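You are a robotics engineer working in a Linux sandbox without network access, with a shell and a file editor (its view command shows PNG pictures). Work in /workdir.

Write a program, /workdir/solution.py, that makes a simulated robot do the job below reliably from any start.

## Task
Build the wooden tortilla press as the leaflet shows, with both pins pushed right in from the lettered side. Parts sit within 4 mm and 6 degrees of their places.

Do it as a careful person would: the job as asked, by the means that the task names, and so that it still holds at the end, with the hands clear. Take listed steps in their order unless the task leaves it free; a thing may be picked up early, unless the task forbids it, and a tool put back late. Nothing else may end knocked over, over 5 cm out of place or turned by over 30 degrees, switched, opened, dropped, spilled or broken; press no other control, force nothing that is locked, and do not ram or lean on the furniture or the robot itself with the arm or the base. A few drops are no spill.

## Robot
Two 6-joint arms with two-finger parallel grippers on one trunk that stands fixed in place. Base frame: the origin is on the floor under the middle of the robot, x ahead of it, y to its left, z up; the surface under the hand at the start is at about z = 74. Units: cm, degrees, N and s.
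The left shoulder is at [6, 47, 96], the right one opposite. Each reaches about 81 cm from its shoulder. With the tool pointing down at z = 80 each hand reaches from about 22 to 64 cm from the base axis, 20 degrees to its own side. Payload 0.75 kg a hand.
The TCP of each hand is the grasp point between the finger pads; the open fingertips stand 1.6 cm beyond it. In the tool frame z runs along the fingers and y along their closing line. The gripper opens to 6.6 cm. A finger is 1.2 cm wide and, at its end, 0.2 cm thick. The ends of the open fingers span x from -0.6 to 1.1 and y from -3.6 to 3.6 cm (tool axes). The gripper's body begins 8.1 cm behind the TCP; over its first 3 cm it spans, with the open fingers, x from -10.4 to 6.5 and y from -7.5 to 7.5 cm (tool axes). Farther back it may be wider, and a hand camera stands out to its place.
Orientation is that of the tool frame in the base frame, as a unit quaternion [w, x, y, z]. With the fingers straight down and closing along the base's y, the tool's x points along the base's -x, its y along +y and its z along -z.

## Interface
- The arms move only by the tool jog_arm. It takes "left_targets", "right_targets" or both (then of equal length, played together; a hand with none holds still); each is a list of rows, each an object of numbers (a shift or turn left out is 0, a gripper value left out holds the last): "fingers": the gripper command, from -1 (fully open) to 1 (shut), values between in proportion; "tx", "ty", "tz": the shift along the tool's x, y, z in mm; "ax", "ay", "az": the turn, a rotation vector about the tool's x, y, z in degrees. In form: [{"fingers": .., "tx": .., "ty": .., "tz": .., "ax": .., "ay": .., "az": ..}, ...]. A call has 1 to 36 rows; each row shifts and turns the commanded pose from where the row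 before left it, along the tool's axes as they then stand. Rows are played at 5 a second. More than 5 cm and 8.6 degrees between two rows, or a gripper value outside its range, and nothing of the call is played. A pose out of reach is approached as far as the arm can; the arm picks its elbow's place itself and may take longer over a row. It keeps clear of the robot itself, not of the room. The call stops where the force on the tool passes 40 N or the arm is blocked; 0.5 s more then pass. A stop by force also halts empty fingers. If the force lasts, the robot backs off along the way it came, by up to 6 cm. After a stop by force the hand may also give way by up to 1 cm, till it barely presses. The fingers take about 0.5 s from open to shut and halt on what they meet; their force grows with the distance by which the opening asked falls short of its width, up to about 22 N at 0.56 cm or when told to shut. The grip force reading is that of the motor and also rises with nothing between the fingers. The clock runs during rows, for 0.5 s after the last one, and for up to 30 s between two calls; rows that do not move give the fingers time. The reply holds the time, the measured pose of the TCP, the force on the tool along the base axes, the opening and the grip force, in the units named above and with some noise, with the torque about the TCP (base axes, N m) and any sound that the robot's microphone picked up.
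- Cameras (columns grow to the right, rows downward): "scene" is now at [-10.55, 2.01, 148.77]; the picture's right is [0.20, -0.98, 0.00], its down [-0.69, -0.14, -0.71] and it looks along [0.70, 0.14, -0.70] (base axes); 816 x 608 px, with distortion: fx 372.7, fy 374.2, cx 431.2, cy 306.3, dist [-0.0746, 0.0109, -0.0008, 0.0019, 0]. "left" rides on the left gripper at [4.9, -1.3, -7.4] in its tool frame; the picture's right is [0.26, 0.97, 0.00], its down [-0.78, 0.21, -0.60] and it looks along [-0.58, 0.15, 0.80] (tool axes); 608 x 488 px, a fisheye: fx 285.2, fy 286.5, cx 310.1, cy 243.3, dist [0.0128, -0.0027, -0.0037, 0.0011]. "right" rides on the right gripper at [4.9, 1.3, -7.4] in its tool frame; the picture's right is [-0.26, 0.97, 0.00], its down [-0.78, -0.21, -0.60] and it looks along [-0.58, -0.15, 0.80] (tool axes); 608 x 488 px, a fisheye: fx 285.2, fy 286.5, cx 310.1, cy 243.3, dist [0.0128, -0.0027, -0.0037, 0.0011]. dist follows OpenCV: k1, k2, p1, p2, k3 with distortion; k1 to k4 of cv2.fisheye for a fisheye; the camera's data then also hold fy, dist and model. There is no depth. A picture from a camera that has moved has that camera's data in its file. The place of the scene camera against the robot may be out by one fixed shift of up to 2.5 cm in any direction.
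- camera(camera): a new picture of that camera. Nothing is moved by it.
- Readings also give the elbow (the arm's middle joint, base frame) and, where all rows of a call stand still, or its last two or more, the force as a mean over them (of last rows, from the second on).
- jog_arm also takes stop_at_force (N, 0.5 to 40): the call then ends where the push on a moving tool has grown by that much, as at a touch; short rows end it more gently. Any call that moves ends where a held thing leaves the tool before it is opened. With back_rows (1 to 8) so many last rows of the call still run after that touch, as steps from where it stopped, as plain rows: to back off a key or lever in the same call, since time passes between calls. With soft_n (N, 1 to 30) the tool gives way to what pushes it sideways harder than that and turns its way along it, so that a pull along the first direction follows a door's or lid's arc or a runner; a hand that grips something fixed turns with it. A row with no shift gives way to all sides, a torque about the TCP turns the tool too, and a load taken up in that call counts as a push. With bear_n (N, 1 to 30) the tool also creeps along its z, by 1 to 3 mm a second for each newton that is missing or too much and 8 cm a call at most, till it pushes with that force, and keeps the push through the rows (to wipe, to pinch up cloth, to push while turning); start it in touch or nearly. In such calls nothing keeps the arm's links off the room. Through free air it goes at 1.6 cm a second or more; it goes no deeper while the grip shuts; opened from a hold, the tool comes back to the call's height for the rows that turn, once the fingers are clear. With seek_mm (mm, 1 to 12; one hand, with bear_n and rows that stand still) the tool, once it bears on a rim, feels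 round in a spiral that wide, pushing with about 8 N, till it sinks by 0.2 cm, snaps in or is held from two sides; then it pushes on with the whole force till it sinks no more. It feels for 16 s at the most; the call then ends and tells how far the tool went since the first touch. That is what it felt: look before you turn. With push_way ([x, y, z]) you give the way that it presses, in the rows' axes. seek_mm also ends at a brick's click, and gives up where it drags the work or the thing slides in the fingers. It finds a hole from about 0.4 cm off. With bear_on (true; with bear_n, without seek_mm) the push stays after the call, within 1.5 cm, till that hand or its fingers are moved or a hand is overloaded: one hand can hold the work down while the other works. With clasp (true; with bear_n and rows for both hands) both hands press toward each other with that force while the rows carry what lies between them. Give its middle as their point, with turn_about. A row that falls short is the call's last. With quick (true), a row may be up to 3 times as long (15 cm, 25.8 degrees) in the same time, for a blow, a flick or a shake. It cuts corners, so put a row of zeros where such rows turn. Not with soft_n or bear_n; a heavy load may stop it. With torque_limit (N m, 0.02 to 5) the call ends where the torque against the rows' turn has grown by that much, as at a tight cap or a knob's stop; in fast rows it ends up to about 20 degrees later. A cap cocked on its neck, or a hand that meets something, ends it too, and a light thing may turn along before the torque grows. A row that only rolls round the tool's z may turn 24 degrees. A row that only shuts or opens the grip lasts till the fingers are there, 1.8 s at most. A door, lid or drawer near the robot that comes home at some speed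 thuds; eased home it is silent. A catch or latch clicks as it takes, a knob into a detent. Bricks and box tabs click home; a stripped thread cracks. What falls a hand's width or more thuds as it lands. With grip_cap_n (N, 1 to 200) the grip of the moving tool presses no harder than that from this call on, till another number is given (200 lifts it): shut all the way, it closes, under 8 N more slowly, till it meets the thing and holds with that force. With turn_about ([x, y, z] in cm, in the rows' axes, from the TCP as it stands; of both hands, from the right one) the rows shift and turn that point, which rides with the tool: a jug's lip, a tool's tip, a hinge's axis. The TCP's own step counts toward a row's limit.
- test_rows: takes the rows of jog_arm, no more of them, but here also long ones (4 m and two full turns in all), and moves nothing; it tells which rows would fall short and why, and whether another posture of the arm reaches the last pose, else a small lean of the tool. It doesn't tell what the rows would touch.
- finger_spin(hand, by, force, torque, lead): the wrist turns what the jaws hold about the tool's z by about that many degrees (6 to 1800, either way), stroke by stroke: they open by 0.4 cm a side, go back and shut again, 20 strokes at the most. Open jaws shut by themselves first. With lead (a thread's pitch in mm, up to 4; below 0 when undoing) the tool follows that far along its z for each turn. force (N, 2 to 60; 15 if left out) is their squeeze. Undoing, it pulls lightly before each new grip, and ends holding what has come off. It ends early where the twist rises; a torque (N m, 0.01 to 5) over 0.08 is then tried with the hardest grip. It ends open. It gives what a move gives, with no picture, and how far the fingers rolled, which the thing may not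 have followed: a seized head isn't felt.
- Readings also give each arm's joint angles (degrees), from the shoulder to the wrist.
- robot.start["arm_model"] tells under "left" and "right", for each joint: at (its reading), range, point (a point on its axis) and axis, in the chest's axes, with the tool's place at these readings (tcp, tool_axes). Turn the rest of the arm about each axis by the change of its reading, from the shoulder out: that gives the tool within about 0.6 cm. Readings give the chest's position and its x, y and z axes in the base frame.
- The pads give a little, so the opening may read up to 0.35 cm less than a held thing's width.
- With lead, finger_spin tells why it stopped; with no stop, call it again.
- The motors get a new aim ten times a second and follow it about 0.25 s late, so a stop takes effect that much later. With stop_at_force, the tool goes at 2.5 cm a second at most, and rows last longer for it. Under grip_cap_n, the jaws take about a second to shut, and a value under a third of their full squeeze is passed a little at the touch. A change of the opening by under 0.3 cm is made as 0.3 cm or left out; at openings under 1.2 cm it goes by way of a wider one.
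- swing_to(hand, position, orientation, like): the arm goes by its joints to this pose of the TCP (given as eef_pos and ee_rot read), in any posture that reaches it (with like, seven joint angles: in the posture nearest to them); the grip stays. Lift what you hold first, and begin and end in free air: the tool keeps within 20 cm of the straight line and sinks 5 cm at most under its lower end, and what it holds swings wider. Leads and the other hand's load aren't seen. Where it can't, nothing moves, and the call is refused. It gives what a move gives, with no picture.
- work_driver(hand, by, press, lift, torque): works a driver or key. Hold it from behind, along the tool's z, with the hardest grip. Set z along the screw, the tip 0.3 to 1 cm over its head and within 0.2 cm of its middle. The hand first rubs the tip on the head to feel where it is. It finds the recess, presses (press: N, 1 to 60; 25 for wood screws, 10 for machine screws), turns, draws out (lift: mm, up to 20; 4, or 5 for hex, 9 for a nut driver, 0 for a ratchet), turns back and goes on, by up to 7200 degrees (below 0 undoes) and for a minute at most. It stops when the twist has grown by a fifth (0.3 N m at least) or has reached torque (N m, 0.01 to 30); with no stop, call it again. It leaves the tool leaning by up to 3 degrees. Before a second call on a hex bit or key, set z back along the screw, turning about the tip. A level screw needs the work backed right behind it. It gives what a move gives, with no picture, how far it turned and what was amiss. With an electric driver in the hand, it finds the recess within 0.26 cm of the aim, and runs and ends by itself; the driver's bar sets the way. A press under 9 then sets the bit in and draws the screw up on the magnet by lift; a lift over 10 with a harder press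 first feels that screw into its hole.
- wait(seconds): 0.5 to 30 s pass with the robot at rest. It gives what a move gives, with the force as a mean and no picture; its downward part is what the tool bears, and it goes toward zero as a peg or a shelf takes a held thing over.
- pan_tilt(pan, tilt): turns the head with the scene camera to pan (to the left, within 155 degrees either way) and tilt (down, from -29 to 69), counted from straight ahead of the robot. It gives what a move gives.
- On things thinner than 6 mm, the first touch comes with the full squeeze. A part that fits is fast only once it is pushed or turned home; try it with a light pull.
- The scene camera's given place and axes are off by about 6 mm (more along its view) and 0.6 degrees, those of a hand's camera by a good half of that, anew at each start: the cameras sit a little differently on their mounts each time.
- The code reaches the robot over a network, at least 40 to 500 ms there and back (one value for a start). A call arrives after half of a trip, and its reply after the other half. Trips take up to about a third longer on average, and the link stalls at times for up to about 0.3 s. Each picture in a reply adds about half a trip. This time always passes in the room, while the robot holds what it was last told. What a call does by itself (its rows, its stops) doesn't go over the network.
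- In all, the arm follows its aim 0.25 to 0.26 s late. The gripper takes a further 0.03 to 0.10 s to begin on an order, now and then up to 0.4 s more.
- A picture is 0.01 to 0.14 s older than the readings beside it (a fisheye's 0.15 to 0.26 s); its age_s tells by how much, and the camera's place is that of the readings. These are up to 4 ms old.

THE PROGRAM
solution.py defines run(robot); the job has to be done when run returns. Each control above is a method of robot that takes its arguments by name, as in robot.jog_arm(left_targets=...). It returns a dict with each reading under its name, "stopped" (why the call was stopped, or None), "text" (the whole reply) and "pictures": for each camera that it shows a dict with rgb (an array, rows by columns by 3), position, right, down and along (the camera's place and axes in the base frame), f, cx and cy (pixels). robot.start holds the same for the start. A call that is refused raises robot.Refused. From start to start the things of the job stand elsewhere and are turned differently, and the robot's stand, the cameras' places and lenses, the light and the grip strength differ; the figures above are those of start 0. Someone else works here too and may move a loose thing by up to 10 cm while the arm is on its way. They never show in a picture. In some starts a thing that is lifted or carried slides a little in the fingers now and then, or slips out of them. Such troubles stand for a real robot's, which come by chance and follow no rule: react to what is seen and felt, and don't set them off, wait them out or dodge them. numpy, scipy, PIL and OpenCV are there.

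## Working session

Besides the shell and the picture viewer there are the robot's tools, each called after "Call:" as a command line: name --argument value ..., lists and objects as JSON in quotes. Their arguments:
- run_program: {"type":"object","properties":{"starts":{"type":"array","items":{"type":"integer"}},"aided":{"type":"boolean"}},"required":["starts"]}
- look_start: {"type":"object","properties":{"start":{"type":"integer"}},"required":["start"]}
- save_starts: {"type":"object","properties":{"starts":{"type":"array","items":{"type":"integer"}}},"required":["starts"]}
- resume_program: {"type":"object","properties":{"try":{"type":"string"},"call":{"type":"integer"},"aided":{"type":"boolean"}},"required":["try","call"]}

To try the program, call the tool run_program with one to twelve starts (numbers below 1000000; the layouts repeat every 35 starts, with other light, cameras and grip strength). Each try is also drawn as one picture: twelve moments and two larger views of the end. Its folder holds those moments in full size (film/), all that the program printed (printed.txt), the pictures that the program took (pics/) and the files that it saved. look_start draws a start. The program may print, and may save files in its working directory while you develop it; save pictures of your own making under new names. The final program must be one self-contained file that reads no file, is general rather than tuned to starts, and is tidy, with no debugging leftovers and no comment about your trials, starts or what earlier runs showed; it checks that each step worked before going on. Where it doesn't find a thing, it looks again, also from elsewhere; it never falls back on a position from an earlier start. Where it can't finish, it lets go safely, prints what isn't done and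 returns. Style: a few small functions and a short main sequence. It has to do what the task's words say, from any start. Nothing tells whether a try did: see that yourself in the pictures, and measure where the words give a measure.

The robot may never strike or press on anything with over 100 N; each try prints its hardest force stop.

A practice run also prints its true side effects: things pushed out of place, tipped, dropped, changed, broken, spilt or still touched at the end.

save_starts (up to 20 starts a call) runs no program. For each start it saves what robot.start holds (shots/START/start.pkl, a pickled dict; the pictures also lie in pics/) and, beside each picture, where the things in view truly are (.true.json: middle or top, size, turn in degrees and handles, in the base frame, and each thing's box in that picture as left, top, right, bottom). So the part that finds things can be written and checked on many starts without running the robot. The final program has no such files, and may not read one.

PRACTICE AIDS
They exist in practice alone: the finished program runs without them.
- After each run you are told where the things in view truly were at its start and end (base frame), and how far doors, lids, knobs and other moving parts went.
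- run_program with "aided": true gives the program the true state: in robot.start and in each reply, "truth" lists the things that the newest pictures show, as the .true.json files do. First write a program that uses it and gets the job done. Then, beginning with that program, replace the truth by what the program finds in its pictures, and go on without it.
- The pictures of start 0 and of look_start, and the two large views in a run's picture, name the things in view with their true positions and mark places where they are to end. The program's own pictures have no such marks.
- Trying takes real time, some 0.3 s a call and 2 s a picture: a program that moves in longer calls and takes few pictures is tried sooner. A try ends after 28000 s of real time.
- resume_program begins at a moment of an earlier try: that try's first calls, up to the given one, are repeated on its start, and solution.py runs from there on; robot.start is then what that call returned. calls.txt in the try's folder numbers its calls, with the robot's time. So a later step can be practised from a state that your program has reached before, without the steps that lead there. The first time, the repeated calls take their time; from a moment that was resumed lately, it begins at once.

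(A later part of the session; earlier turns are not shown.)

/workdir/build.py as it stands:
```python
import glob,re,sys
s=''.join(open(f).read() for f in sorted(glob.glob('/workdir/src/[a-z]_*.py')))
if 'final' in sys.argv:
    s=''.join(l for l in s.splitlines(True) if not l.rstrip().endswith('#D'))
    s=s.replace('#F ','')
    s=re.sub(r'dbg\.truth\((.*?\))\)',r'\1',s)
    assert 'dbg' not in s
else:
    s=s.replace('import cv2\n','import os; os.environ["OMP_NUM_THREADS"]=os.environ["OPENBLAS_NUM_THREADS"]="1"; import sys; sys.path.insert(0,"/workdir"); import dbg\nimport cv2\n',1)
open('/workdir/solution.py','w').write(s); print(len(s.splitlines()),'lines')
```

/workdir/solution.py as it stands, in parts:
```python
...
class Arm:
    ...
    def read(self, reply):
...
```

```bash
cd /workdir && rm -f tmp/maxsteps && python3 t82.py 036_start217 1; grep "find pin" tmp/rp/log.txt | cut -c1-150; timeout 400 python3 t53.py 0 2>&1 | tail -5; diff -r src_039 src; cp -r src src_042; python3 build.py final; grep -c dbg solution.py; awk 'length>120' solution.py; python3 -c "import solution"
```

```text
   0.0   find pin rest 0.85 next 0.50 at [ 50.  -32.5  74.8] up 1.0 yaw -84 err None
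   0.0   find pin 0.90 next 0.82 at [ 50.1 -35.7  76.2] up 1.0 yaw 7 err None
   0.0   find pin 0.82 next 0.49 at [ 49.4 -29.4  76.2] up 1.0 yaw 7 err None
The press is built.
sim 833.6 calls 371 pics 191 real 45.55770945549011
diff -r src_039/a_geom.py src/a_geom.py
7a8
> from operator import itemgetter
diff -r src_039/b_vision.py src/b_vision.py
106a107,109
> NEAR, FAR = (2.5, 1.5, 1), (6, 4, 2.5, 1.5, 1)
> 
> 
129,133c132,135
<     rates = picture.outline(shape, T, others)[2]
<     doubt = np.sqrt(np.einsum("ni,ij,nj->", rates, prior, rates) / max(len(rates), 1))
<     seeds = np.zeros((1, 6))
<     if wide and doubt > 3.5:
<         random, root = np.random.default_rng(0), np.linalg.cholesky(prior).T
---
>     rates, seeds = picture.outline(shape, T, others)[2], np.zeros((1, 6))
>     doubt = np.sqrt(np.einsum("ni,ij,nj->", rates, prior, rates) / max(len(rates), 1)) * wide
>     random, root = np.random.default_rng(), np.linalg.cholesky(prior).T
>     if doubt > 3.5:
142,143c144,149
<              for spreads in ((2.5, 1.5, 1), (6, 4, 2.5, 1.5, 1))[:2 if i < 2 else 1]]
<     return snap(picture, shape, T, prior, others, max(tries, key=lambda t: t[0])[1], (1, 0.8))
---
>              for spreads in (NEAR, FAR)[:2 if i < 2 else 1]]
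>     best = rival = max(tries, key=itemgetter(0))
>     for jump in 0.6 * random.normal(size=(40 * (doubt > 10), 6)) @ root:
>         if 0.3 < rival[0] < 0.8:
>             rival = max(rival, snap(picture, shape, T, prior, others, rival[1] + jump, FAR), key=itemgetter(0))
>     return snap(picture, shape, T, prior, others, (rival if rival[0] > 0.8 else best)[1], (1, 0.8))
diff -r src_039/d_arm.py src/d_arm.py
71c71
<         self.mass, self.origin, self.shut, self.unreached = 0.0, None, False, []
---
>         self.mass, self.origin, self.shut, self.shunned = 0.0, None, False, []
104,105c104,105
<         """The strain at these readings, and more near those that the arm has failed to reach."""
<         return strain(q, mass) + sum(10 * (abs(q - missed).max(-1) < 12) for missed in self.unreached)
---
>         """The strain at these readings, and more near those at which things have gone wrong."""
>         return strain(q, mass) + sum(cost * (abs(q - bad).max(-1) < 12) for bad, cost in self.shunned)
163c163
<             self.unreached.append(last)
---
>             self.shunned.append((last, 10))
diff -r src_039/e_survey.py src/e_survey.py
15,17c15,18
<     patches = cv2.connectedComponentsWithStats(grey)[2][1:]
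<     y, x, width, depth, _ = patches[patches[:, 4].argmax()]
<     return np.array([[xs[x], ys[y]], [xs[x] + depth, ys[y] + width]])
---
>     _, labels, patches, _ = cv2.connectedComponentsWithStats(grey)
>     top = labels == 1 + patches[1:, 4].argmax()
>     gap, across = xs[(top.sum(1) < 25) & (xs < 45)].max(initial=xs[0] - 1), ys[top.sum(0) > 10]
>     return np.array([[gap, across[0]], [xs[top.any(1)][-1], across[-1]]]) + [(1, 0), (1, 1)]
108c109
< def match(view, thing, T, shape, doubt=lying(0.8, 8), spreads=(2.5, 1.5, 1)):
---
> def match(view, thing, T, shape, doubt=lying(0.8, 8), spreads=NEAR):
diff -r src_039/g_job.py src/g_job.py
565a566,567
>             arm = max(world.arms, key=lambda a: a.time)
>             arm.shunned.append((arm.q, troubles.count(str(trouble))))
1900 lines
0
```

Call:
run_program --starts '[234,235,236,237,238,239,240,241,242,243,244,245]'

```text
start 234: the program ran to its end; ended at 1122 s after 710 calls; force stops 0; side effects: none; picture: runs/045_start234/film.png
truly, at the start (base frame, cm): wooden press base middle [41.0, -3.5, 75.4], turned 86.0 degrees; short wooden post middle [52.1, 17.9, 77.6], turned 156.0 degrees; short wooden post middle [60.3, 10.2, 77.6], turned -166.0 degrees; tall wooden post middle [49.9, -38.2, 79.0], turned 176.0 degrees; tall wooden post middle [58.9, -7.4, 79.0], turned -50.0 degrees; wooden press plate middle [51.4, 34.5, 76.6], turned -134.0 degrees; wooden press lever middle [71.8, -26.7, 75.3], turned -60.0 degrees; wooden pin middle [50.1, -22.4, 76.2], turned -79.0 degrees; wooden pin middle [51.3, -28.7, 76.2], turned -79.0 degrees; pin rest middle [50.9, -25.6, 75.0], turned -79.0 degrees
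truly, at the end (base frame, cm): wooden press base middle [41.4, 4.1, 75.4], turned -78.0 degrees; short wooden post middle [42.5, 14.3, 78.8], turned 102.0 degrees; short wooden post middle [36.4, 13.0, 78.8], turned -78.0 degrees; tall wooden post middle [46.7, -4.9, 80.3], turned -78.0 degrees; tall wooden post middle [40.4, -6.2, 80.2], turned -78.0 degrees; wooden press plate middle [41.1, 5.6, 79.4], turned -79.0 degrees; wooden press lever middle [41.2, 5.5, 83.3], turned -77.0 degrees; wooden pin middle [38.8, 13.5, 80.4], turned -78.0 degrees; wooden pin middle [42.9, -5.7, 83.3], turned -78.0 degrees; husk tamale middle [43.0, -83.8, 76.8], turned -90.0 degrees
The press is built.

start 235: the program ran to its end; ended at 1377 s after 618 calls; force stops 0; side effects: none; picture: runs/045_start235/film.png
truly, at the start (base frame, cm): wooden press base middle [46.1, -6.6, 75.4], turned 123.0 degrees; short wooden post middle [40.4, 39.1, 77.6], turned 165.0 degrees; short wooden post middle [39.9, 17.8, 77.6], turned -4.0 degrees; tall wooden post middle [64.0, -6.1, 79.0], turned 130.0 degrees; tall wooden post middle [43.2, -42.6, 79.0], turned -64.0 degrees; wooden press plate middle [56.6, 23.3, 76.6], turned 43.0 degrees; wooden press lever middle [68.5, -32.1, 75.3], turned 111.0 degrees; wooden pin middle [48.6, -27.9, 76.2], turned -83.0 degrees; wooden pin middle [49.4, -34.3, 76.2], turned -83.0 degrees; pin rest middle [49.1, -31.2, 75.0], turned -83.0 degrees
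truly, at the end (base frame, cm): wooden press base middle [40.9, 3.7, 75.4], turned -90.0 degrees; short wooden post middle [37.8, 13.6, 78.8], turned 90.0 degrees; short wooden post middle [44.2, 13.6, 78.9], turned 90.0 degrees; tall wooden post middle [37.8, -6.1, 80.2], turned -90.0 degrees; tall wooden post middle [44.2, -6.1, 80.3], turned 90.0 degrees; wooden press plate middle [41.1, 5.5, 79.4], turned -90.0 degrees; wooden press lever middle [40.8, 5.3, 83.3], turned -88.0 degrees; wooden pin middle [40.4, 13.6, 80.4], turned -90.0 degrees; wooden pin middle [40.3, -6.1, 83.3], turned -90.0 degrees; pin rest middle [49.1, -31.2, 75.0], turned -83.0 degrees
the base is not where it was
The press is built.

start 236: the program ran to its end; ended at 1143 s after 632 calls; force stops 0; side effects: none; picture: runs/045_start236/film.png
truly, at the start (base frame, cm): wooden press base middle [46.4, -4.8, 75.4], turned 179.0 degrees; short wooden post middle [32.2, 17.7, 77.6], turned -167.0 degrees; short wooden post middle [35.9, 29.2, 77.6], turned -5.0 degrees; tall wooden post middle [29.4, -9.5, 79.0], turned 180.0 degrees; tall wooden post middle [39.5, -23.3, 79.0], turned -105.0 degrees; wooden press plate middle [50.8, 19.9, 76.6], turned -99.0 degrees; wooden press lever middle [69.1, -36.0, 75.3], turned -35.0 degrees; wooden pin middle [45.5, -31.2, 76.2], turned -99.0 degrees; wooden pin middle [44.5, -37.6, 76.2], turned -99.0 degrees; pin rest middle [45.1, -34.5, 75.0], turned -99.0 degrees
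truly, at the end (base frame, cm): wooden press base middle [40.2, 1.1, 75.4], turned -91.0 degrees; short wooden post middle [43.5, 11.0, 78.8], turned -92.0 degrees; short wooden post middle [37.2, 11.0, 78.8], turned -91.0 degrees; tall wooden post middle [36.9, -8.7, 80.2], turned -91.0 degrees; tall wooden post middle [43.3, -8.8, 80.3], turned -91.0 degrees; wooden press plate middle [40.3, 3.0, 79.4], turned -91.0 degrees; wooden press lever middle [40.2, 2.7, 83.3], turned -89.0 degrees; wooden pin middle [39.7, 11.1, 80.5], turned -91.0 degrees; wooden pin middle [39.4, -8.7, 83.3], turned -91.0 degrees; pin rest middle [45.1, -34.5, 75.0], turned -99.0 degrees; husk tamale middle [38.0, -88.8, 76.8], turned -90.0 degrees
the lever is not where it was
The press is built.

start 237: the program ran to its end; ended at 1032 s after 643 calls; force stops 0; side effects: none; picture: runs/045_start237/film.png
truly, at the start (base frame, cm): wooden press base middle [51.8, 8.6, 75.4], turned 80.0 degrees; short wooden post middle [42.5, 27.3, 77.6], turned -144.0 degrees; short wooden post middle [63.6, 26.2, 77.6], turned -158.0 degrees; tall wooden post middle [43.3, -16.6, 79.0], turned 45.0 degrees; tall wooden post middle [34.9, 11.2, 79.0], turned 145.0 degrees; wooden press plate middle [47.9, 46.9, 76.6], turned 93.0 degrees; wooden press lever middle [47.4, -25.5, 75.3], turned -4.0 degrees; wooden pin middle [53.0, -9.7, 76.2], turned -91.0 degrees; wooden pin middle [52.9, -16.1, 76.2], turned -91.0 degrees; pin rest middle [53.1, -13.0, 75.0], turned -91.0 degrees
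truly, at the end (base frame, cm): wooden press base middle [40.7, 7.6, 75.4], turned -91.0 degrees; short wooden post middle [44.2, 17.4, 78.9], turned 88.0 degrees; short wooden post middle [37.8, 17.5, 78.8], turned 89.0 degrees; tall wooden post middle [43.8, -2.3, 80.3], turned 89.0 degrees; tall wooden post middle [37.4, -2.2, 80.2], turned 89.0 degrees; wooden press plate middle [40.9, 9.3, 79.4], turned -92.0 degrees; wooden press lever middle [40.8, 9.1, 83.3], turned -90.0 degrees; wooden pin middle [39.9, -2.2, 83.3], turned -92.0 degrees; wooden pin middle [40.4, 17.4, 80.5], turned -91.0 degrees; husk tamale middle [43.0, -73.8, 76.8], turned -90.0 degrees; husk tamale middle [43.0, -81.6, 76.8], turned -90.0 degrees
the base is not where it was
the base is not where it was
the base is not where it was
the short post is not where it was
The press is built.

start 238: the program ran to its end; ended at 1351 s after 695 calls; force stops 0; side effects: none; picture: runs/045_start238/film.png
truly, at the start (base frame, cm): wooden press base middle [52.3, 17.0, 75.4], turned -87.0 degrees; short wooden post middle [31.8, 52.6, 77.6], turned -128.0 degrees; short wooden post middle [43.2, 34.5, 77.6], turned -48.0 degrees; tall wooden post middle [44.5, -19.4, 79.0], turned 129.0 degrees; tall wooden post middle [54.7, -1.3, 79.0], turned -24.0 degrees; wooden press plate middle [48.3, 54.7, 76.6], turned 169.0 degrees; wooden press lever middle [61.9, -20.5, 75.3], turned -88.0 degrees; wooden pin middle [37.3, -2.1, 76.2], turned -104.0 degrees; wooden pin middle [35.7, -8.3, 76.2], turned -104.0 degrees; pin rest middle [36.6, -5.4, 75.0], turned -104.0 degrees
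truly, at the end (base frame, cm): wooden press base middle [40.1, 21.1, 75.4], turned -101.0 degrees; short wooden post middle [38.9, 31.3, 78.8], turned 79.0 degrees; short wooden post middle [45.1, 30.1, 78.8], turned -101.0 degrees; tall wooden post middle [41.5, 10.7, 80.3], turned -101.0 degrees; tall wooden post middle [35.1, 12.0, 80.2], turned 79.0 degrees; wooden press plate middle [40.5, 22.7, 79.4], turned -101.0 degrees; wooden press lever middle [40.3, 22.6, 83.3], turned -99.0 degrees; wooden pin middle [41.4, 30.8, 80.4], turned -101.0 degrees; wooden pin middle [37.6, 11.5, 83.3], turned -101.0 degrees; husk tamale middle [38.0, -68.8, 76.8], turned -90.0 degrees; husk tamale middle [38.0, -76.6, 76.8], turned -90.0 degrees; husk tamale middle [52.8, -72.7, 76.8], turned -90.0 degrees; husk tamale middle [38.0, -84.4, 76.8], turned -90.0 degrees; tamale board middle [45.5, -80.5, 74.6], turned -90.0 degrees; husk tamale middle [52.8, -80.5, 76.8], turned -90.0 degrees
the short post slid in the fingers
The press is built.

start 239: the program ran to its end; ended at 1163 s after 670 calls; force stops 0; side effects: none; picture: runs/045_start239/film.png
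truly, at the start (base frame, cm): wooden press base middle [49.2, -8.9, 75.4], turned -101.0 degrees; short wooden post middle [30.4, 27.4, 77.6], turned 99.0 degrees; short wooden post middle [38.1, 12.4, 77.6], turned -123.0 degrees; tall wooden post middle [32.0, -5.3, 79.0], turned 46.0 degrees; tall wooden post middle [34.7, -35.4, 79.0], turned 11.0 degrees; wooden press plate middle [59.5, 31.5, 76.6], turned -176.0 degrees; wooden press lever middle [70.9, -34.1, 75.3], turned 173.0 degrees; wooden pin middle [45.9, -30.2, 76.2], turned -84.0 degrees; wooden pin middle [46.6, -36.6, 76.2], turned -84.0 degrees; pin rest middle [46.4, -33.4, 75.0], turned -84.0 degrees
truly, at the end (base frame, cm): wooden press base middle [43.5, 1.8, 75.4], turned -82.0 degrees; short wooden post middle [45.2, 12.2, 78.8], turned 98.0 degrees; short wooden post middle [39.0, 11.1, 78.8], turned -82.0 degrees; tall wooden post middle [48.2, -7.5, 80.3], turned -82.0 degrees; tall wooden post middle [41.8, -8.4, 80.2], turned 98.0 degrees; wooden press plate middle [43.3, 3.6, 79.4], turned -82.0 degrees; wooden press lever middle [43.3, 3.3, 83.3], turned -81.0 degrees; wooden pin middle [41.5, 11.6, 80.4], turned -81.0 degrees; wooden pin middle [44.3, -8.0, 83.3], turned -82.0 degrees; pin rest middle [46.4, -33.4, 75.0], turned -83.0 degrees; husk tamale middle [38.0, -88.8, 76.8], turned -90.0 degrees
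the base is not where it was
The press is built.

start 240: the program ran to its end; ended at 992 s after 606 calls; force stops 0; side effects: none; picture: runs/045_start240/film.png
truly, at the start (base frame, cm): wooden press base middle [45.4, 16.5, 75.4], turned -135.0 degrees; short wooden post middle [27.0, 32.1, 77.6], turned -117.0 degrees; short wooden post middle [39.6, 39.9, 77.6], turned 57.0 degrees; tall wooden post middle [39.6, -8.5, 79.0], turned -58.0 degrees; tall wooden post middle [31.0, -16.3, 79.0], turned -88.0 degrees; wooden press plate middle [41.5, 55.9, 76.6], turned -88.0 degrees; wooden press lever middle [52.8, -29.8, 75.3], turned -179.0 degrees; wooden pin middle [50.1, -14.0, 76.2], turned -101.0 degrees; wooden pin middle [48.9, -20.2, 76.2], turned -101.0 degrees; pin rest middle [49.6, -17.2, 75.0], turned -101.0 degrees
truly, at the end (base frame, cm): wooden press base middle [39.8, 6.3, 75.4], turned -87.0 degrees; short wooden post middle [36.2, 16.1, 78.8], turned 92.0 degrees; short wooden post middle [42.5, 16.4, 78.8], turned 92.0 degrees; tall wooden post middle [37.1, -3.6, 80.2], turned -87.0 degrees; tall wooden post middle [43.5, -3.3, 80.3], turned -87.0 degrees; wooden press plate middle [39.7, 8.2, 79.4], turned -88.0 degrees; wooden press lever middle [39.7, 7.9, 83.3], turned -86.0 degrees; wooden pin middle [39.6, -3.5, 83.3], turned -88.0 degrees; wooden pin middle [38.8, 16.3, 80.5], turned -87.0 degrees; husk tamale middle [33.0, -73.8, 76.8], turned -90.0 degrees; husk tamale middle [33.0, -81.6, 76.8], turned -90.0 degrees; husk tamale middle [47.8, -77.7, 76.8], turned -90.0 degrees; tamale board middle [40.5, -85.5, 74.6], turned -90.0 degrees; husk tamale middle [33.0, -89.4, 76.8], turned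 -90.0 degrees
The press is built.

start 241: the program ran to its end; ended at 1174 s after 693 calls; force stops 0; side effects: none; picture: runs/045_start241/film.png
truly, at the start (base frame, cm): wooden press base middle [44.8, 4.1, 75.4], turned 89.0 degrees; short wooden post middle [31.1, 8.3, 77.6], turned 123.0 degrees; short wooden post middle [34.9, 24.5, 77.6], turned -3.0 degrees; tall wooden post middle [35.6, -13.9, 79.0], turned 50.0 degrees; tall wooden post middle [40.3, -35.9, 79.0], turned 44.0 degrees; wooden press plate middle [54.9, 32.6, 76.6], turned -26.0 degrees; wooden press lever middle [59.9, -9.4, 75.3], turned 93.0 degrees; wooden pin middle [47.0, -17.9, 76.2], turned -125.0 degrees; wooden pin middle [43.4, -23.2, 76.2], turned -125.0 degrees; pin rest middle [45.3, -20.7, 75.0], turned -125.0 degrees
truly, at the end (base frame, cm): wooden press base middle [41.0, 5.9, 75.4], turned -76.0 degrees; short wooden post middle [35.7, 14.8, 78.8], turned -77.0 degrees; short wooden post middle [41.8, 16.3, 78.8], turned 103.0 degrees; tall wooden post middle [46.6, -2.8, 80.3], turned 104.0 degrees; tall wooden post middle [40.3, -4.4, 80.2], turned 104.0 degrees; wooden press plate middle [40.7, 7.7, 79.4], turned -77.0 degrees; wooden press lever middle [40.9, 7.5, 83.3], turned -76.0 degrees; wooden pin middle [42.7, -3.7, 83.3], turned -76.0 degrees; wooden pin middle [38.1, 15.4, 80.4], turned -76.0 degrees; husk tamale middle [38.0, -78.8, 76.8], turned -90.0 degrees; husk tamale middle [38.0, -86.6, 76.8], turned -90.0 degrees
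The press is built.

start 242: the program ran to its end; ended at 1064 s after 641 calls; force stops 0; side effects: none; picture: runs/045_start242/film.png
truly, at the start (base frame, cm): wooden press base middle [48.6, 1.3, 75.4], turned -94.0 degrees; short wooden post middle [64.4, 7.1, 77.6], turned 145.0 degrees; short wooden post middle [33.6, 11.4, 77.6], turned 159.0 degrees; tall wooden post middle [40.4, -36.2, 79.0], turned 49.0 degrees; tall wooden post middle [31.6, 5.7, 79.0], turned 85.0 degrees; wooden press plate middle [51.0, 28.4, 76.6], turned 166.0 degrees; wooden press lever middle [54.3, -42.9, 75.3], turned -178.0 degrees; wooden pin middle [36.1, -21.6, 76.2], turned -88.0 degrees; wooden pin middle [36.4, -28.0, 76.2], turned -88.0 degrees; pin rest middle [36.4, -24.9, 75.0], turned -88.0 degrees
truly, at the end (base frame, cm): wooden press base middle [43.4, 3.7, 75.4], turned -76.0 degrees; short wooden post middle [37.9, 12.6, 78.8], turned -76.0 degrees; short wooden post middle [44.1, 14.0, 78.8], turned -77.0 degrees; tall wooden post middle [49.0, -5.0, 80.3], turned 104.0 degrees; tall wooden post middle [42.7, -6.6, 80.2], turned 104.0 degrees; wooden press plate middle [42.9, 5.4, 79.4], turned -77.0 degrees; wooden press lever middle [43.1, 5.3, 83.3], turned -75.0 degrees; wooden pin middle [40.4, 13.1, 80.4], turned -76.0 degrees; wooden pin middle [45.1, -5.9, 83.3], turned -76.0 degrees; husk tamale middle [38.0, -83.8, 76.8], turned -90.0 degrees; pin rest middle [36.4, -24.9, 75.0], turned -88.0 degrees
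the short post slid in the fingers
The press is built.

start 243: the program ran to its end; ended at 1202 s after 706 calls; force stops 1, the hardest at 40 N; side effects: none; picture: runs/045_start243/film.png
truly, at the start (base frame, cm): wooden press base middle [51.0, 4.8, 75.4], turned 143.0 degrees; short wooden post middle [28.6, 17.5, 77.6], turned 27.0 degrees; short wooden post middle [31.1, 26.5, 77.6], turned 12.0 degrees; tall wooden post middle [32.3, -22.7, 79.0], turned 87.0 degrees; tall wooden post middle [31.7, -2.6, 79.0], turned 43.0 degrees; wooden press plate middle [56.8, 36.7, 76.6], turned -121.0 degrees; wooden press lever middle [59.0, -23.8, 75.3], turned -88.0 degrees; wooden pin middle [45.7, -14.7, 76.2], turned -103.0 degrees; wooden pin middle [44.3, -20.9, 76.2], turned -103.0 degrees; pin rest middle [45.1, -17.9, 75.0], turned -103.0 degrees
truly, at the end (base frame, cm): wooden press base middle [42.1, 7.1, 75.4], turned -82.0 degrees; short wooden post middle [43.8, 17.3, 78.8], turned -82.0 degrees; short wooden post middle [37.6, 16.4, 78.8], turned -82.0 degrees; tall wooden post middle [40.3, -3.1, 80.2], turned -82.0 degrees; tall wooden post middle [46.7, -2.2, 80.3], turned -82.0 degrees; wooden press plate middle [41.8, 8.9, 79.4], turned -82.0 degrees; wooden press lever middle [41.6, 8.6, 83.3], turned -80.0 degrees; wooden pin middle [42.8, -2.7, 83.3], turned -82.0 degrees; wooden pin middle [40.1, 16.8, 80.4], turned -82.0 degrees; husk tamale middle [38.0, -83.8, 76.8], turned -90.0 degrees
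the base is not where it was
the left arm was stopped: stopped in row 1 (left hand): the force on the tool passed its limit at 40 N (the readings are from after the stop); the commanded pose is now the measured one
The press is built.

start 244: the program ran to its end; ended at 1026 s after 542 calls; force stops 0; side effects: none; picture: runs/045_start244/film.png
truly, at the start (base frame, cm): wooden press base middle [48.5, 11.8, 75.4], turned 126.0 degrees; short wooden post middle [48.6, 34.1, 77.6], turned 70.0 degrees; short wooden post middle [30.6, 25.2, 77.6], turned 93.0 degrees; tall wooden post middle [38.7, -6.8, 79.0], turned 176.0 degrees; tall wooden post middle [29.8, 3.2, 79.0], turned -44.0 degrees; wooden press plate middle [56.6, 50.5, 76.6], turned 25.0 degrees; wooden press lever middle [66.1, -22.3, 75.3], turned -83.0 degrees; wooden pin middle [54.2, -7.6, 76.2], turned -82.0 degrees; wooden pin middle [55.1, -13.9, 76.2], turned -82.0 degrees; pin rest middle [54.8, -10.8, 75.0], turned -82.0 degrees
truly, at the end (base frame, cm): wooden press base middle [40.8, 5.9, 75.4], turned -100.0 degrees; short wooden post middle [39.5, 16.1, 78.8], turned -100.0 degrees; short wooden post middle [45.7, 15.0, 78.9], turned 80.0 degrees; tall wooden post middle [42.3, -4.4, 80.3], turned -100.0 degrees; tall wooden post middle [36.0, -3.2, 80.2], turned 80.0 degrees; wooden press plate middle [41.2, 7.5, 79.4], turned -100.0 degrees; wooden press lever middle [41.2, 7.5, 83.3], turned -99.0 degrees; wooden pin middle [38.5, -3.7, 83.3], turned -100.0 degrees; wooden pin middle [41.9, 15.6, 80.4], turned -100.0 degrees; husk tamale middle [38.0, -68.8, 76.8], turned -90.0 degrees; husk tamale middle [38.0, -76.6, 76.8], turned -90.0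 degrees; husk tamale middle [52.8, -72.7, 76.8], turned -90.0 degrees; husk tamale middle [38.0, -84.4, 76.8], turned -90.0 degrees; tamale board middle [45.5, -80.5, 74.6], turned -90.0 degrees; husk tamale middle [52.8, -80.5, 76.8], turned -90.0 degrees
The press is built.

start 245: the program ran to its end; ended at 1148 s after 642 calls; force stops 0; side effects: none; picture: runs/045_start245/film.png
truly, at the start (base frame, cm): wooden press base middle [57.2, 16.8, 75.4], turned -81.0 degrees; short wooden post middle [52.8, 33.5, 77.6], turned -166.0 degrees; short wooden post middle [32.0, 29.9, 77.6], turned 157.0 degrees; tall wooden post middle [42.9, 6.0, 79.0], turned -49.0 degrees; tall wooden post middle [30.0, -13.7, 79.0], turned -94.0 degrees; wooden press plate middle [44.6, 51.6, 76.6], turned -92.0 degrees; wooden press lever middle [71.0, -20.8, 75.3], turned 176.0 degrees; wooden pin middle [55.5, -1.8, 76.2], turned -116.0 degrees; wooden pin middle [52.7, -7.6, 76.2], turned -116.0 degrees; pin rest middle [54.2, -4.8, 75.0], turned -116.0 degrees
truly, at the end (base frame, cm): wooden press base middle [38.5, 6.2, 75.4], turned -95.0 degrees; short wooden post middle [36.3, 16.4, 78.8], turned 85.0 degrees; short wooden post middle [42.5, 15.8, 78.8], turned 85.0 degrees; tall wooden post middle [40.9, -3.8, 80.3], turned -95.0 degrees; tall wooden post middle [34.5, -3.3, 80.2], turned 85.0 degrees; wooden press plate middle [38.6, 8.1, 79.4], turned -95.0 degrees; wooden press lever middle [38.4, 7.8, 83.3], turned -93.0 degrees; wooden pin middle [37.0, -3.5, 83.3], turned -96.0 degrees; wooden pin middle [38.8, 16.2, 80.4], turned -95.0 degrees; husk tamale middle [38.0, -68.8, 76.8], turned -90.0 degrees; husk tamale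 middle [38.0, -76.6, 76.8], turned -90.0 degrees; husk tamale middle [52.8, -72.7, 76.8], turned -90.0 degrees; husk tamale middle [38.0, -84.4, 76.8], turned -90.0 degrees; tamale board middle [45.5, -80.5, 74.6], turned -90.0 degrees; husk tamale middle [52.8, -80.5, 76.8], turned -90.0 degrees
the lever is not where it was
The press is built.
```

```bash
cd /workdir && cat > chk.py <<'EOF'
import sys,numpy as np
# line: start | base x y yaw | short x y z yaw ×2 | tall ×2 | plate | lever | pin ×2
NOM={'s':[(-9.8,3.15,78.85),(-9.8,-3.15,78.85)],'t':[(9.8,3.15,80.25),(9.8,-3.15,80.25)],'P':[(-1.7,0,79.4)],'L':[(-1.55,0,83.3)],'p':[(-9.8,-0.6,80.5),(9.8,-0.6,83.3)]}
for line in open(sys.argv[1]):
    n,b,*parts=line.split('|'); bx,by,yaw=map(float,b.split()); parts=[list(map(float,p.split())) for p in parts]
    best=None
    for a in yaw+np.linspace(-.5,.5,11):   # the base's turn is printed to a whole degree
        c,s=np.cos(np.radians(a)),np.sin(np.radians(a)); d=[]
        for k,(x,y,z,_) in zip('ssttPLpp',parts):
            p=np.array([c*(x-bx)+s*(y-by),-s*(x-bx)+c*(y-by),z]); d.append(min(np.linalg.norm(p-q) for q in NOM[k]))
        if abs(a-yaw)<1e-6: mid=d
        best=d if best is None else np.maximum(best,d)
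    print(n,np.round(mid,2),'max %.2f'%max(mid),'worst case %.2f'%best.max(),'turn',max(abs((p[3]-yaw+90)%180-90) for p in parts))
EOF
cat > tmp/e045.txt <<'EOF'
234|41.4 4.1 -78|42.5 14.3 78.8 102|36.4 13.0 78.8 -78|46.7 -4.9 80.3 -78|40.4 -6.2 80.2 -78|41.1 5.6 79.4 -79|41.2 5.5 83.3 -77|38.8 13.5 80.4 -78|42.9 -5.7 83.3 -78
235|40.9 3.7 -90|37.8 13.6 78.8 90|44.2 13.6 78.9 90|37.8 -6.1 80.2 -90|44.2 -6.1 80.3 90|41.1 5.5 79.4 -90|40.8 5.3 83.3 -88|40.4 13.6 80.4 -90|40.3 -6.1 83.3 -90
236|40.2 1.1 -91|43.5 11.0 78.8 -92|37.2 11.0 78.8 -91|36.9 -8.7 80.2 -91|43.3 -8.8 80.3 -91|40.3 3.0 79.4 -91|40.2 2.7 83.3 -89|39.7 11.1 80.5 -91|39.4 -8.7 83.3 -91
237|40.7 7.6 -91|44.2 17.4 78.9 88|37.8 17.5 78.8 89|43.8 -2.3 80.3 89|37.4 -2.2 80.2 89|40.9 9.3 79.4 -92|40.8 9.1 83.3 -90|39.9 -2.2 83.3 -92|40.4 17.4 80.5 -91
238|40.1 21.1 -101|38.9 31.3 78.8 79|45.1 30.1 78.8 -101|41.5 10.7 80.3 -101|35.1 12.0 80.2 79|40.5 22.7 79.4 -101|40.3 22.6 83.3 -99|41.4 30.8 80.4 -101|37.6 11.5 83.3 -101
239|43.5 1.8 -82|45.2 12.2 78.8 98|39.0 11.1 78.8 -82|48.2 -7.5 80.3 -82|41.8 -8.4 80.2 98|43.3 3.6 79.4 -82|43.3 3.3 83.3 -81|41.5 11.6 80.4 -81|44.3 -8.0 83.3 -82
240|39.8 6.3 -87|36.2 16.1 78.8 92|42.5 16.4 78.8 92|37.1 -3.6 80.2 -87|43.5 -3.3 80.3 -87|39.7 8.2 79.4 -88|39.7 7.9 83.3 -86|39.6 -3.5 83.3 -88|38.8 16.3 80.5 -87
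241|41.0 5.9 -76|35.7 14.8 78.8 -77|41.8 16.3 78.8 103|46.6 -2.8 80.3 104|40.3 -4.4 80.2 104|40.7 7.7 79.4 -77|40.9 7.5 83.3 -76|42.7 -3.7 83.3 -76|38.1 15.4 80.4 -76
242|43.4 3.7 -76|37.9 12.6 78.8 -76|44.1 14.0 78.8 -77|49.0 -5.0 80.3 104|42.7 -6.6 80.2 104|42.9 5.4 79.4 -77|43.1 5.3 83.3 -75|40.4 13.1 80.4 -76|45.1 -5.9 83.3 -76
243|42.1 7.1 -82|43.8 17.3 78.8 -82|37.6 16.4 78.8 -82|40.3 -3.1 80.2 -82|46.7 -2.2 80.3 -82|41.8 8.9 79.4 -82|41.6 8.6 83.3 -80|42.8 -2.7 83.3 -82|40.1 16.8 80.4 -82
244|40.8 5.9 -100|39.5 16.1 78.8 -100|45.7 15.0 78.9 80|42.3 -4.4 80.3 -100|36.0 -3.2 80.2 80|41.2 7.5 79.4 -100|41.2 7.5 83.3 -99|38.5 -3.7 83.3 -100|41.9 15.6 80.4 -100
245|38.5 6.2 -95|36.3 16.4 78.8 85|42.5 15.8 78.8 85|40.9 -3.8 80.3 -95|34.5 -3.3 80.2 85|38.6 8.1 79.4 -95|38.4 7.8 83.3 -93|37.0 -3.5 83.3 -96|38.8 16.2 80.4 -95
EOF
python3 chk.py tmp/e045.txt
cat > seq.py <<'EOF'
import os,sys
d='/workdir/runs/'+sys.argv[1]; lo,hi=map(float,sys.argv[2:4])
calls=[l.split() for l in open(d+'/calls.txt')]
pics=iter(sorted((f for f in os.listdir(d+'/pics') if f.endswith('png') and not f.startswith('000')),key=lambda f:int(f.split('_')[0])))
out=[]
for c in calls:
    n=next(pics)[:-4] if c[3]=='camera' else {'jog_arm':'j','pan_tilt':'p','swing_to':'SWING'}[c[3]]
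    if lo<=float(c[1])<=hi: out.append('%s@%s'%(n,c[1]) if len(n)>1 else n)
print(' '.join(out))
EOF
mv seq.py sq.py; python3 sq.py 045_start237 0 420; echo; python3 sq.py 045_start243 0 1300 | grep -o ".\{300\}SWING@[0-9.]*"
```

```text
234 [0.09 0.13 0.2  0.09 0.17 0.17 0.12 0.1 ] max 0.20 worst case 0.27 turn 1.0
235 [0.12 0.19 0.07 0.16 0.22 0.11 0.17 0.  ] max 0.22 worst case 0.25 turn 2.0
236 [0.17 0.07 0.08 0.14 0.21 0.06 0.2  0.03] max 0.21 worst case 0.24 turn 2.0
237 [0.19 0.1  0.14 0.08 0.17 0.09 0.03 0.13] max 0.19 worst case 0.27 turn 1.0
238 [0.06 0.07 0.26 0.1  0.1  0.1  0.11 0.1 ] max 0.26 worst case 0.32 turn 2.0
239 [0.27 0.06 0.22 0.09 0.12 0.04 0.21 0.03] max 0.27 worst case 0.31 turn 1.0
240 [0.19 0.17 0.1  0.07 0.2  0.06 0.12 0.27] max 0.27 worst case 0.32 turn 1.0
241 [0.21 0.18 0.19 0.06 0.19 0.29 0.1  0.18] max 0.29 worst case 0.30 turn 1.0
242 [0.18 0.06 0.19 0.06 0.1  0.12 0.12 0.1 ] max 0.19 worst case 0.27 turn 1.0
243 [0.09 0.06 0.09 0.13 0.13 0.29 0.07 0.13] max 0.29 worst case 0.30 turn 2.0
244 [0.11 0.11 0.15 0.05 0.13 0.15 0.05 0.11] max 0.15 worst case 0.21 turn 1.0
245 [0.19 0.12 0.13 0.05 0.21 0.24 0.05 0.21] max 0.24 worst case 0.26 turn 2.0
j SWING@5.2 j SWING@10.2 p 008_scene@11.4 j j 012_left@25.1 j j 016_left@30.6 j j 020_left@37.3 j j 023_left@41.4 j j j 029_right@52.7 j j 032_right@56.6 j j 036_right@59.0 j p 040_scene@65.8 j j 045_right@85.6 j 047_right@87.6 j j j j j 054_right@95.5 j 057_right@100.1 j j j j j 064_right@107.7 j p 068_scene@113.4 j j 072_left@130.8 j 074_left@132.7 j j j j j j j j 085_left@148.6 j j j p 091_scene@160.4 j j 095_left@178.2 j 097_left@180.3 j p 101_scene@186.0 j j 105_left@203.3 j 107_left@205.6 j j j j j j j 117_left@221.2 j j j p 122_scene@232.6 j j 126_left@253.8 j 128_left@255.8 j j j j j j 136_left@270.1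 j 138_left@273.8 j 141_left@276.5 j j j 145_left@281.9 j p 149_scene@289.0 j j 152_left@300.4 j p 156_scene@306.6 j j 159_left@318.6 j 161_left@320.6 j j j j j 168_left@329.2 j 170_left@336.4 j j j 174_left@339.6 j 177_left@341.6 j 179_left@343.3 j 181_left@345.1 j 183_left@346.6 j 185_left@347.8 j j j 189_left@352.7 j p 192_scene@358.2 j j 195_left@365.6 j 197_left@368.8 j j j j j j j 206_left@378.3 j 208_left@386.3 j j j j 213_left@390.6 j 215_left@391.8 j 217_left@393.7 j 219_left@395.5 j 221_left@397.3 j 224_left@398.9 j 226_left@400.0 j j j 230_left@405.0 j p 233_scene@410.4 j j 236_right@416.4 j 238_right@418.3 j

t@240.1 j j j j j j j 133_right@250.5 j 135_right@256.9 j j j j j 142_right@265.2 j p 145_scene@272.9 j j 149_right@293.5 j 151_right@295.5 j j j j j j j 160_right@313.7 j 162_right@317.9 j 164_right@319.8 j j j 168_right@325.0 j p 172_scene@331.9 j j 175_left@345.1 j 177_left@347.4 j j j j j j j j SWING@363.4
 j 270_left@471.4 j 272_left@473.0 j j j 276_left@479.1 j p 280_scene@485.1 j j j 284_right@496.4 j 286_right@498.6 j j j j j j 293_right@508.2 j 296_right@514.1 j j j j 301_right@519.0 j 303_right@521.5 j 305_right@524.0 j 307_right@526.3 j 309_right@528.3 j 311_right@529.8 j j j 315_right@534.9 j SWING@541.4
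```

View /workdir/runs/045_start237/film.png

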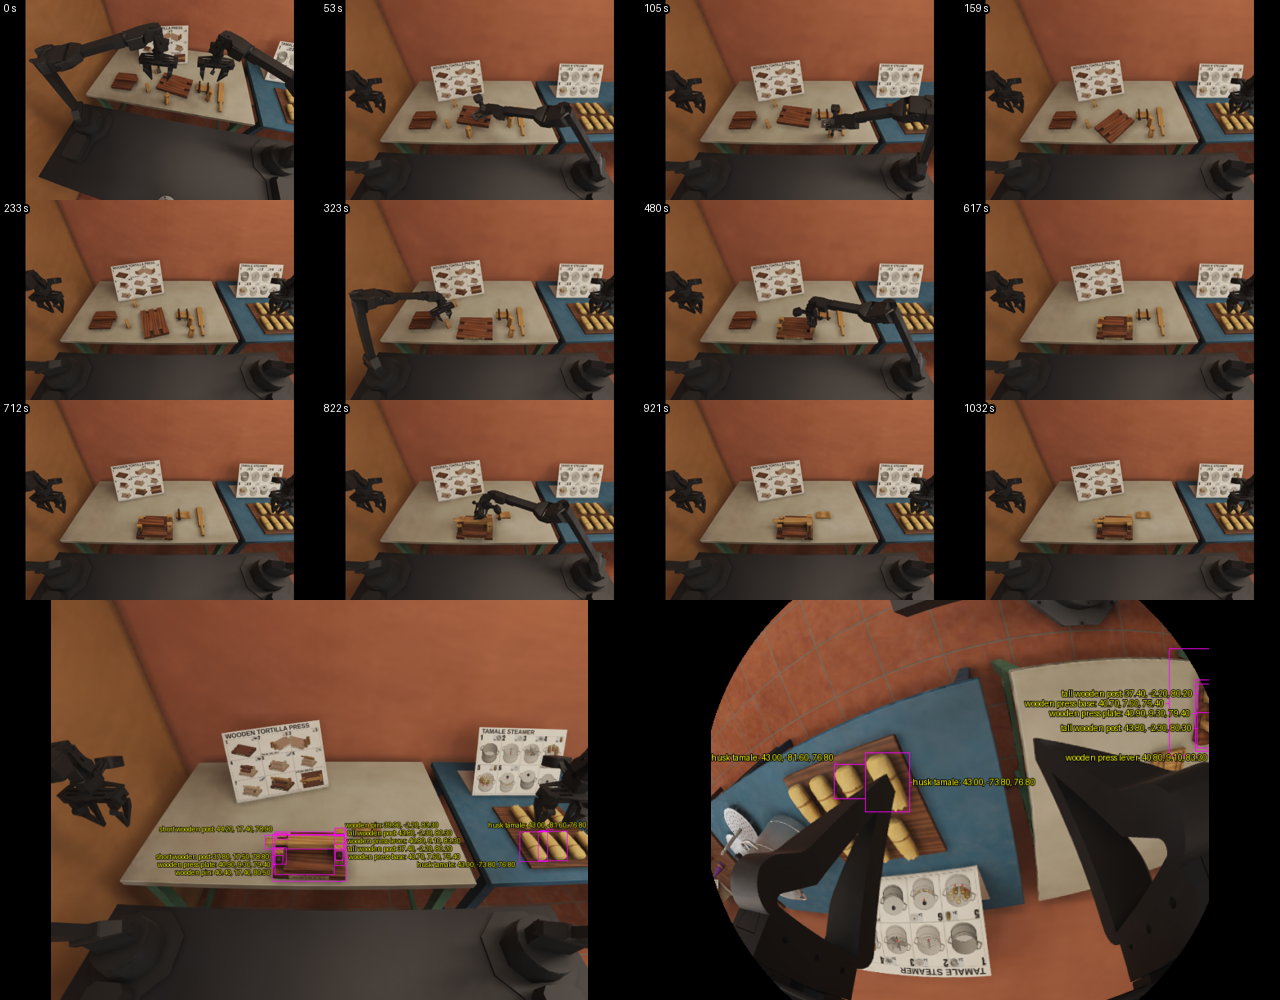

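```bash
cd /workdir && wc -l solution.py && grep -n -i -E "dbg|open\(|pickle|truth|imwrite|savez|TODO|start [0-9]|run [0-9]" solution.py | head -20; diff -rq src src_042; python3 -c "import ast;ast.parse(open('solution.py').read());print('ok')"; md5sum solution.py; ls runs | tail -15
```

```text
1900 solution.py
ok
b184ba867c833462b0b4615933517b63  solution.py
040_start232
040_start233
041_start229
045_start234
045_start235
045_start236
045_start237
045_start238
045_start239
045_start240
045_start241
045_start242
045_start243
045_start244
045_start245
```

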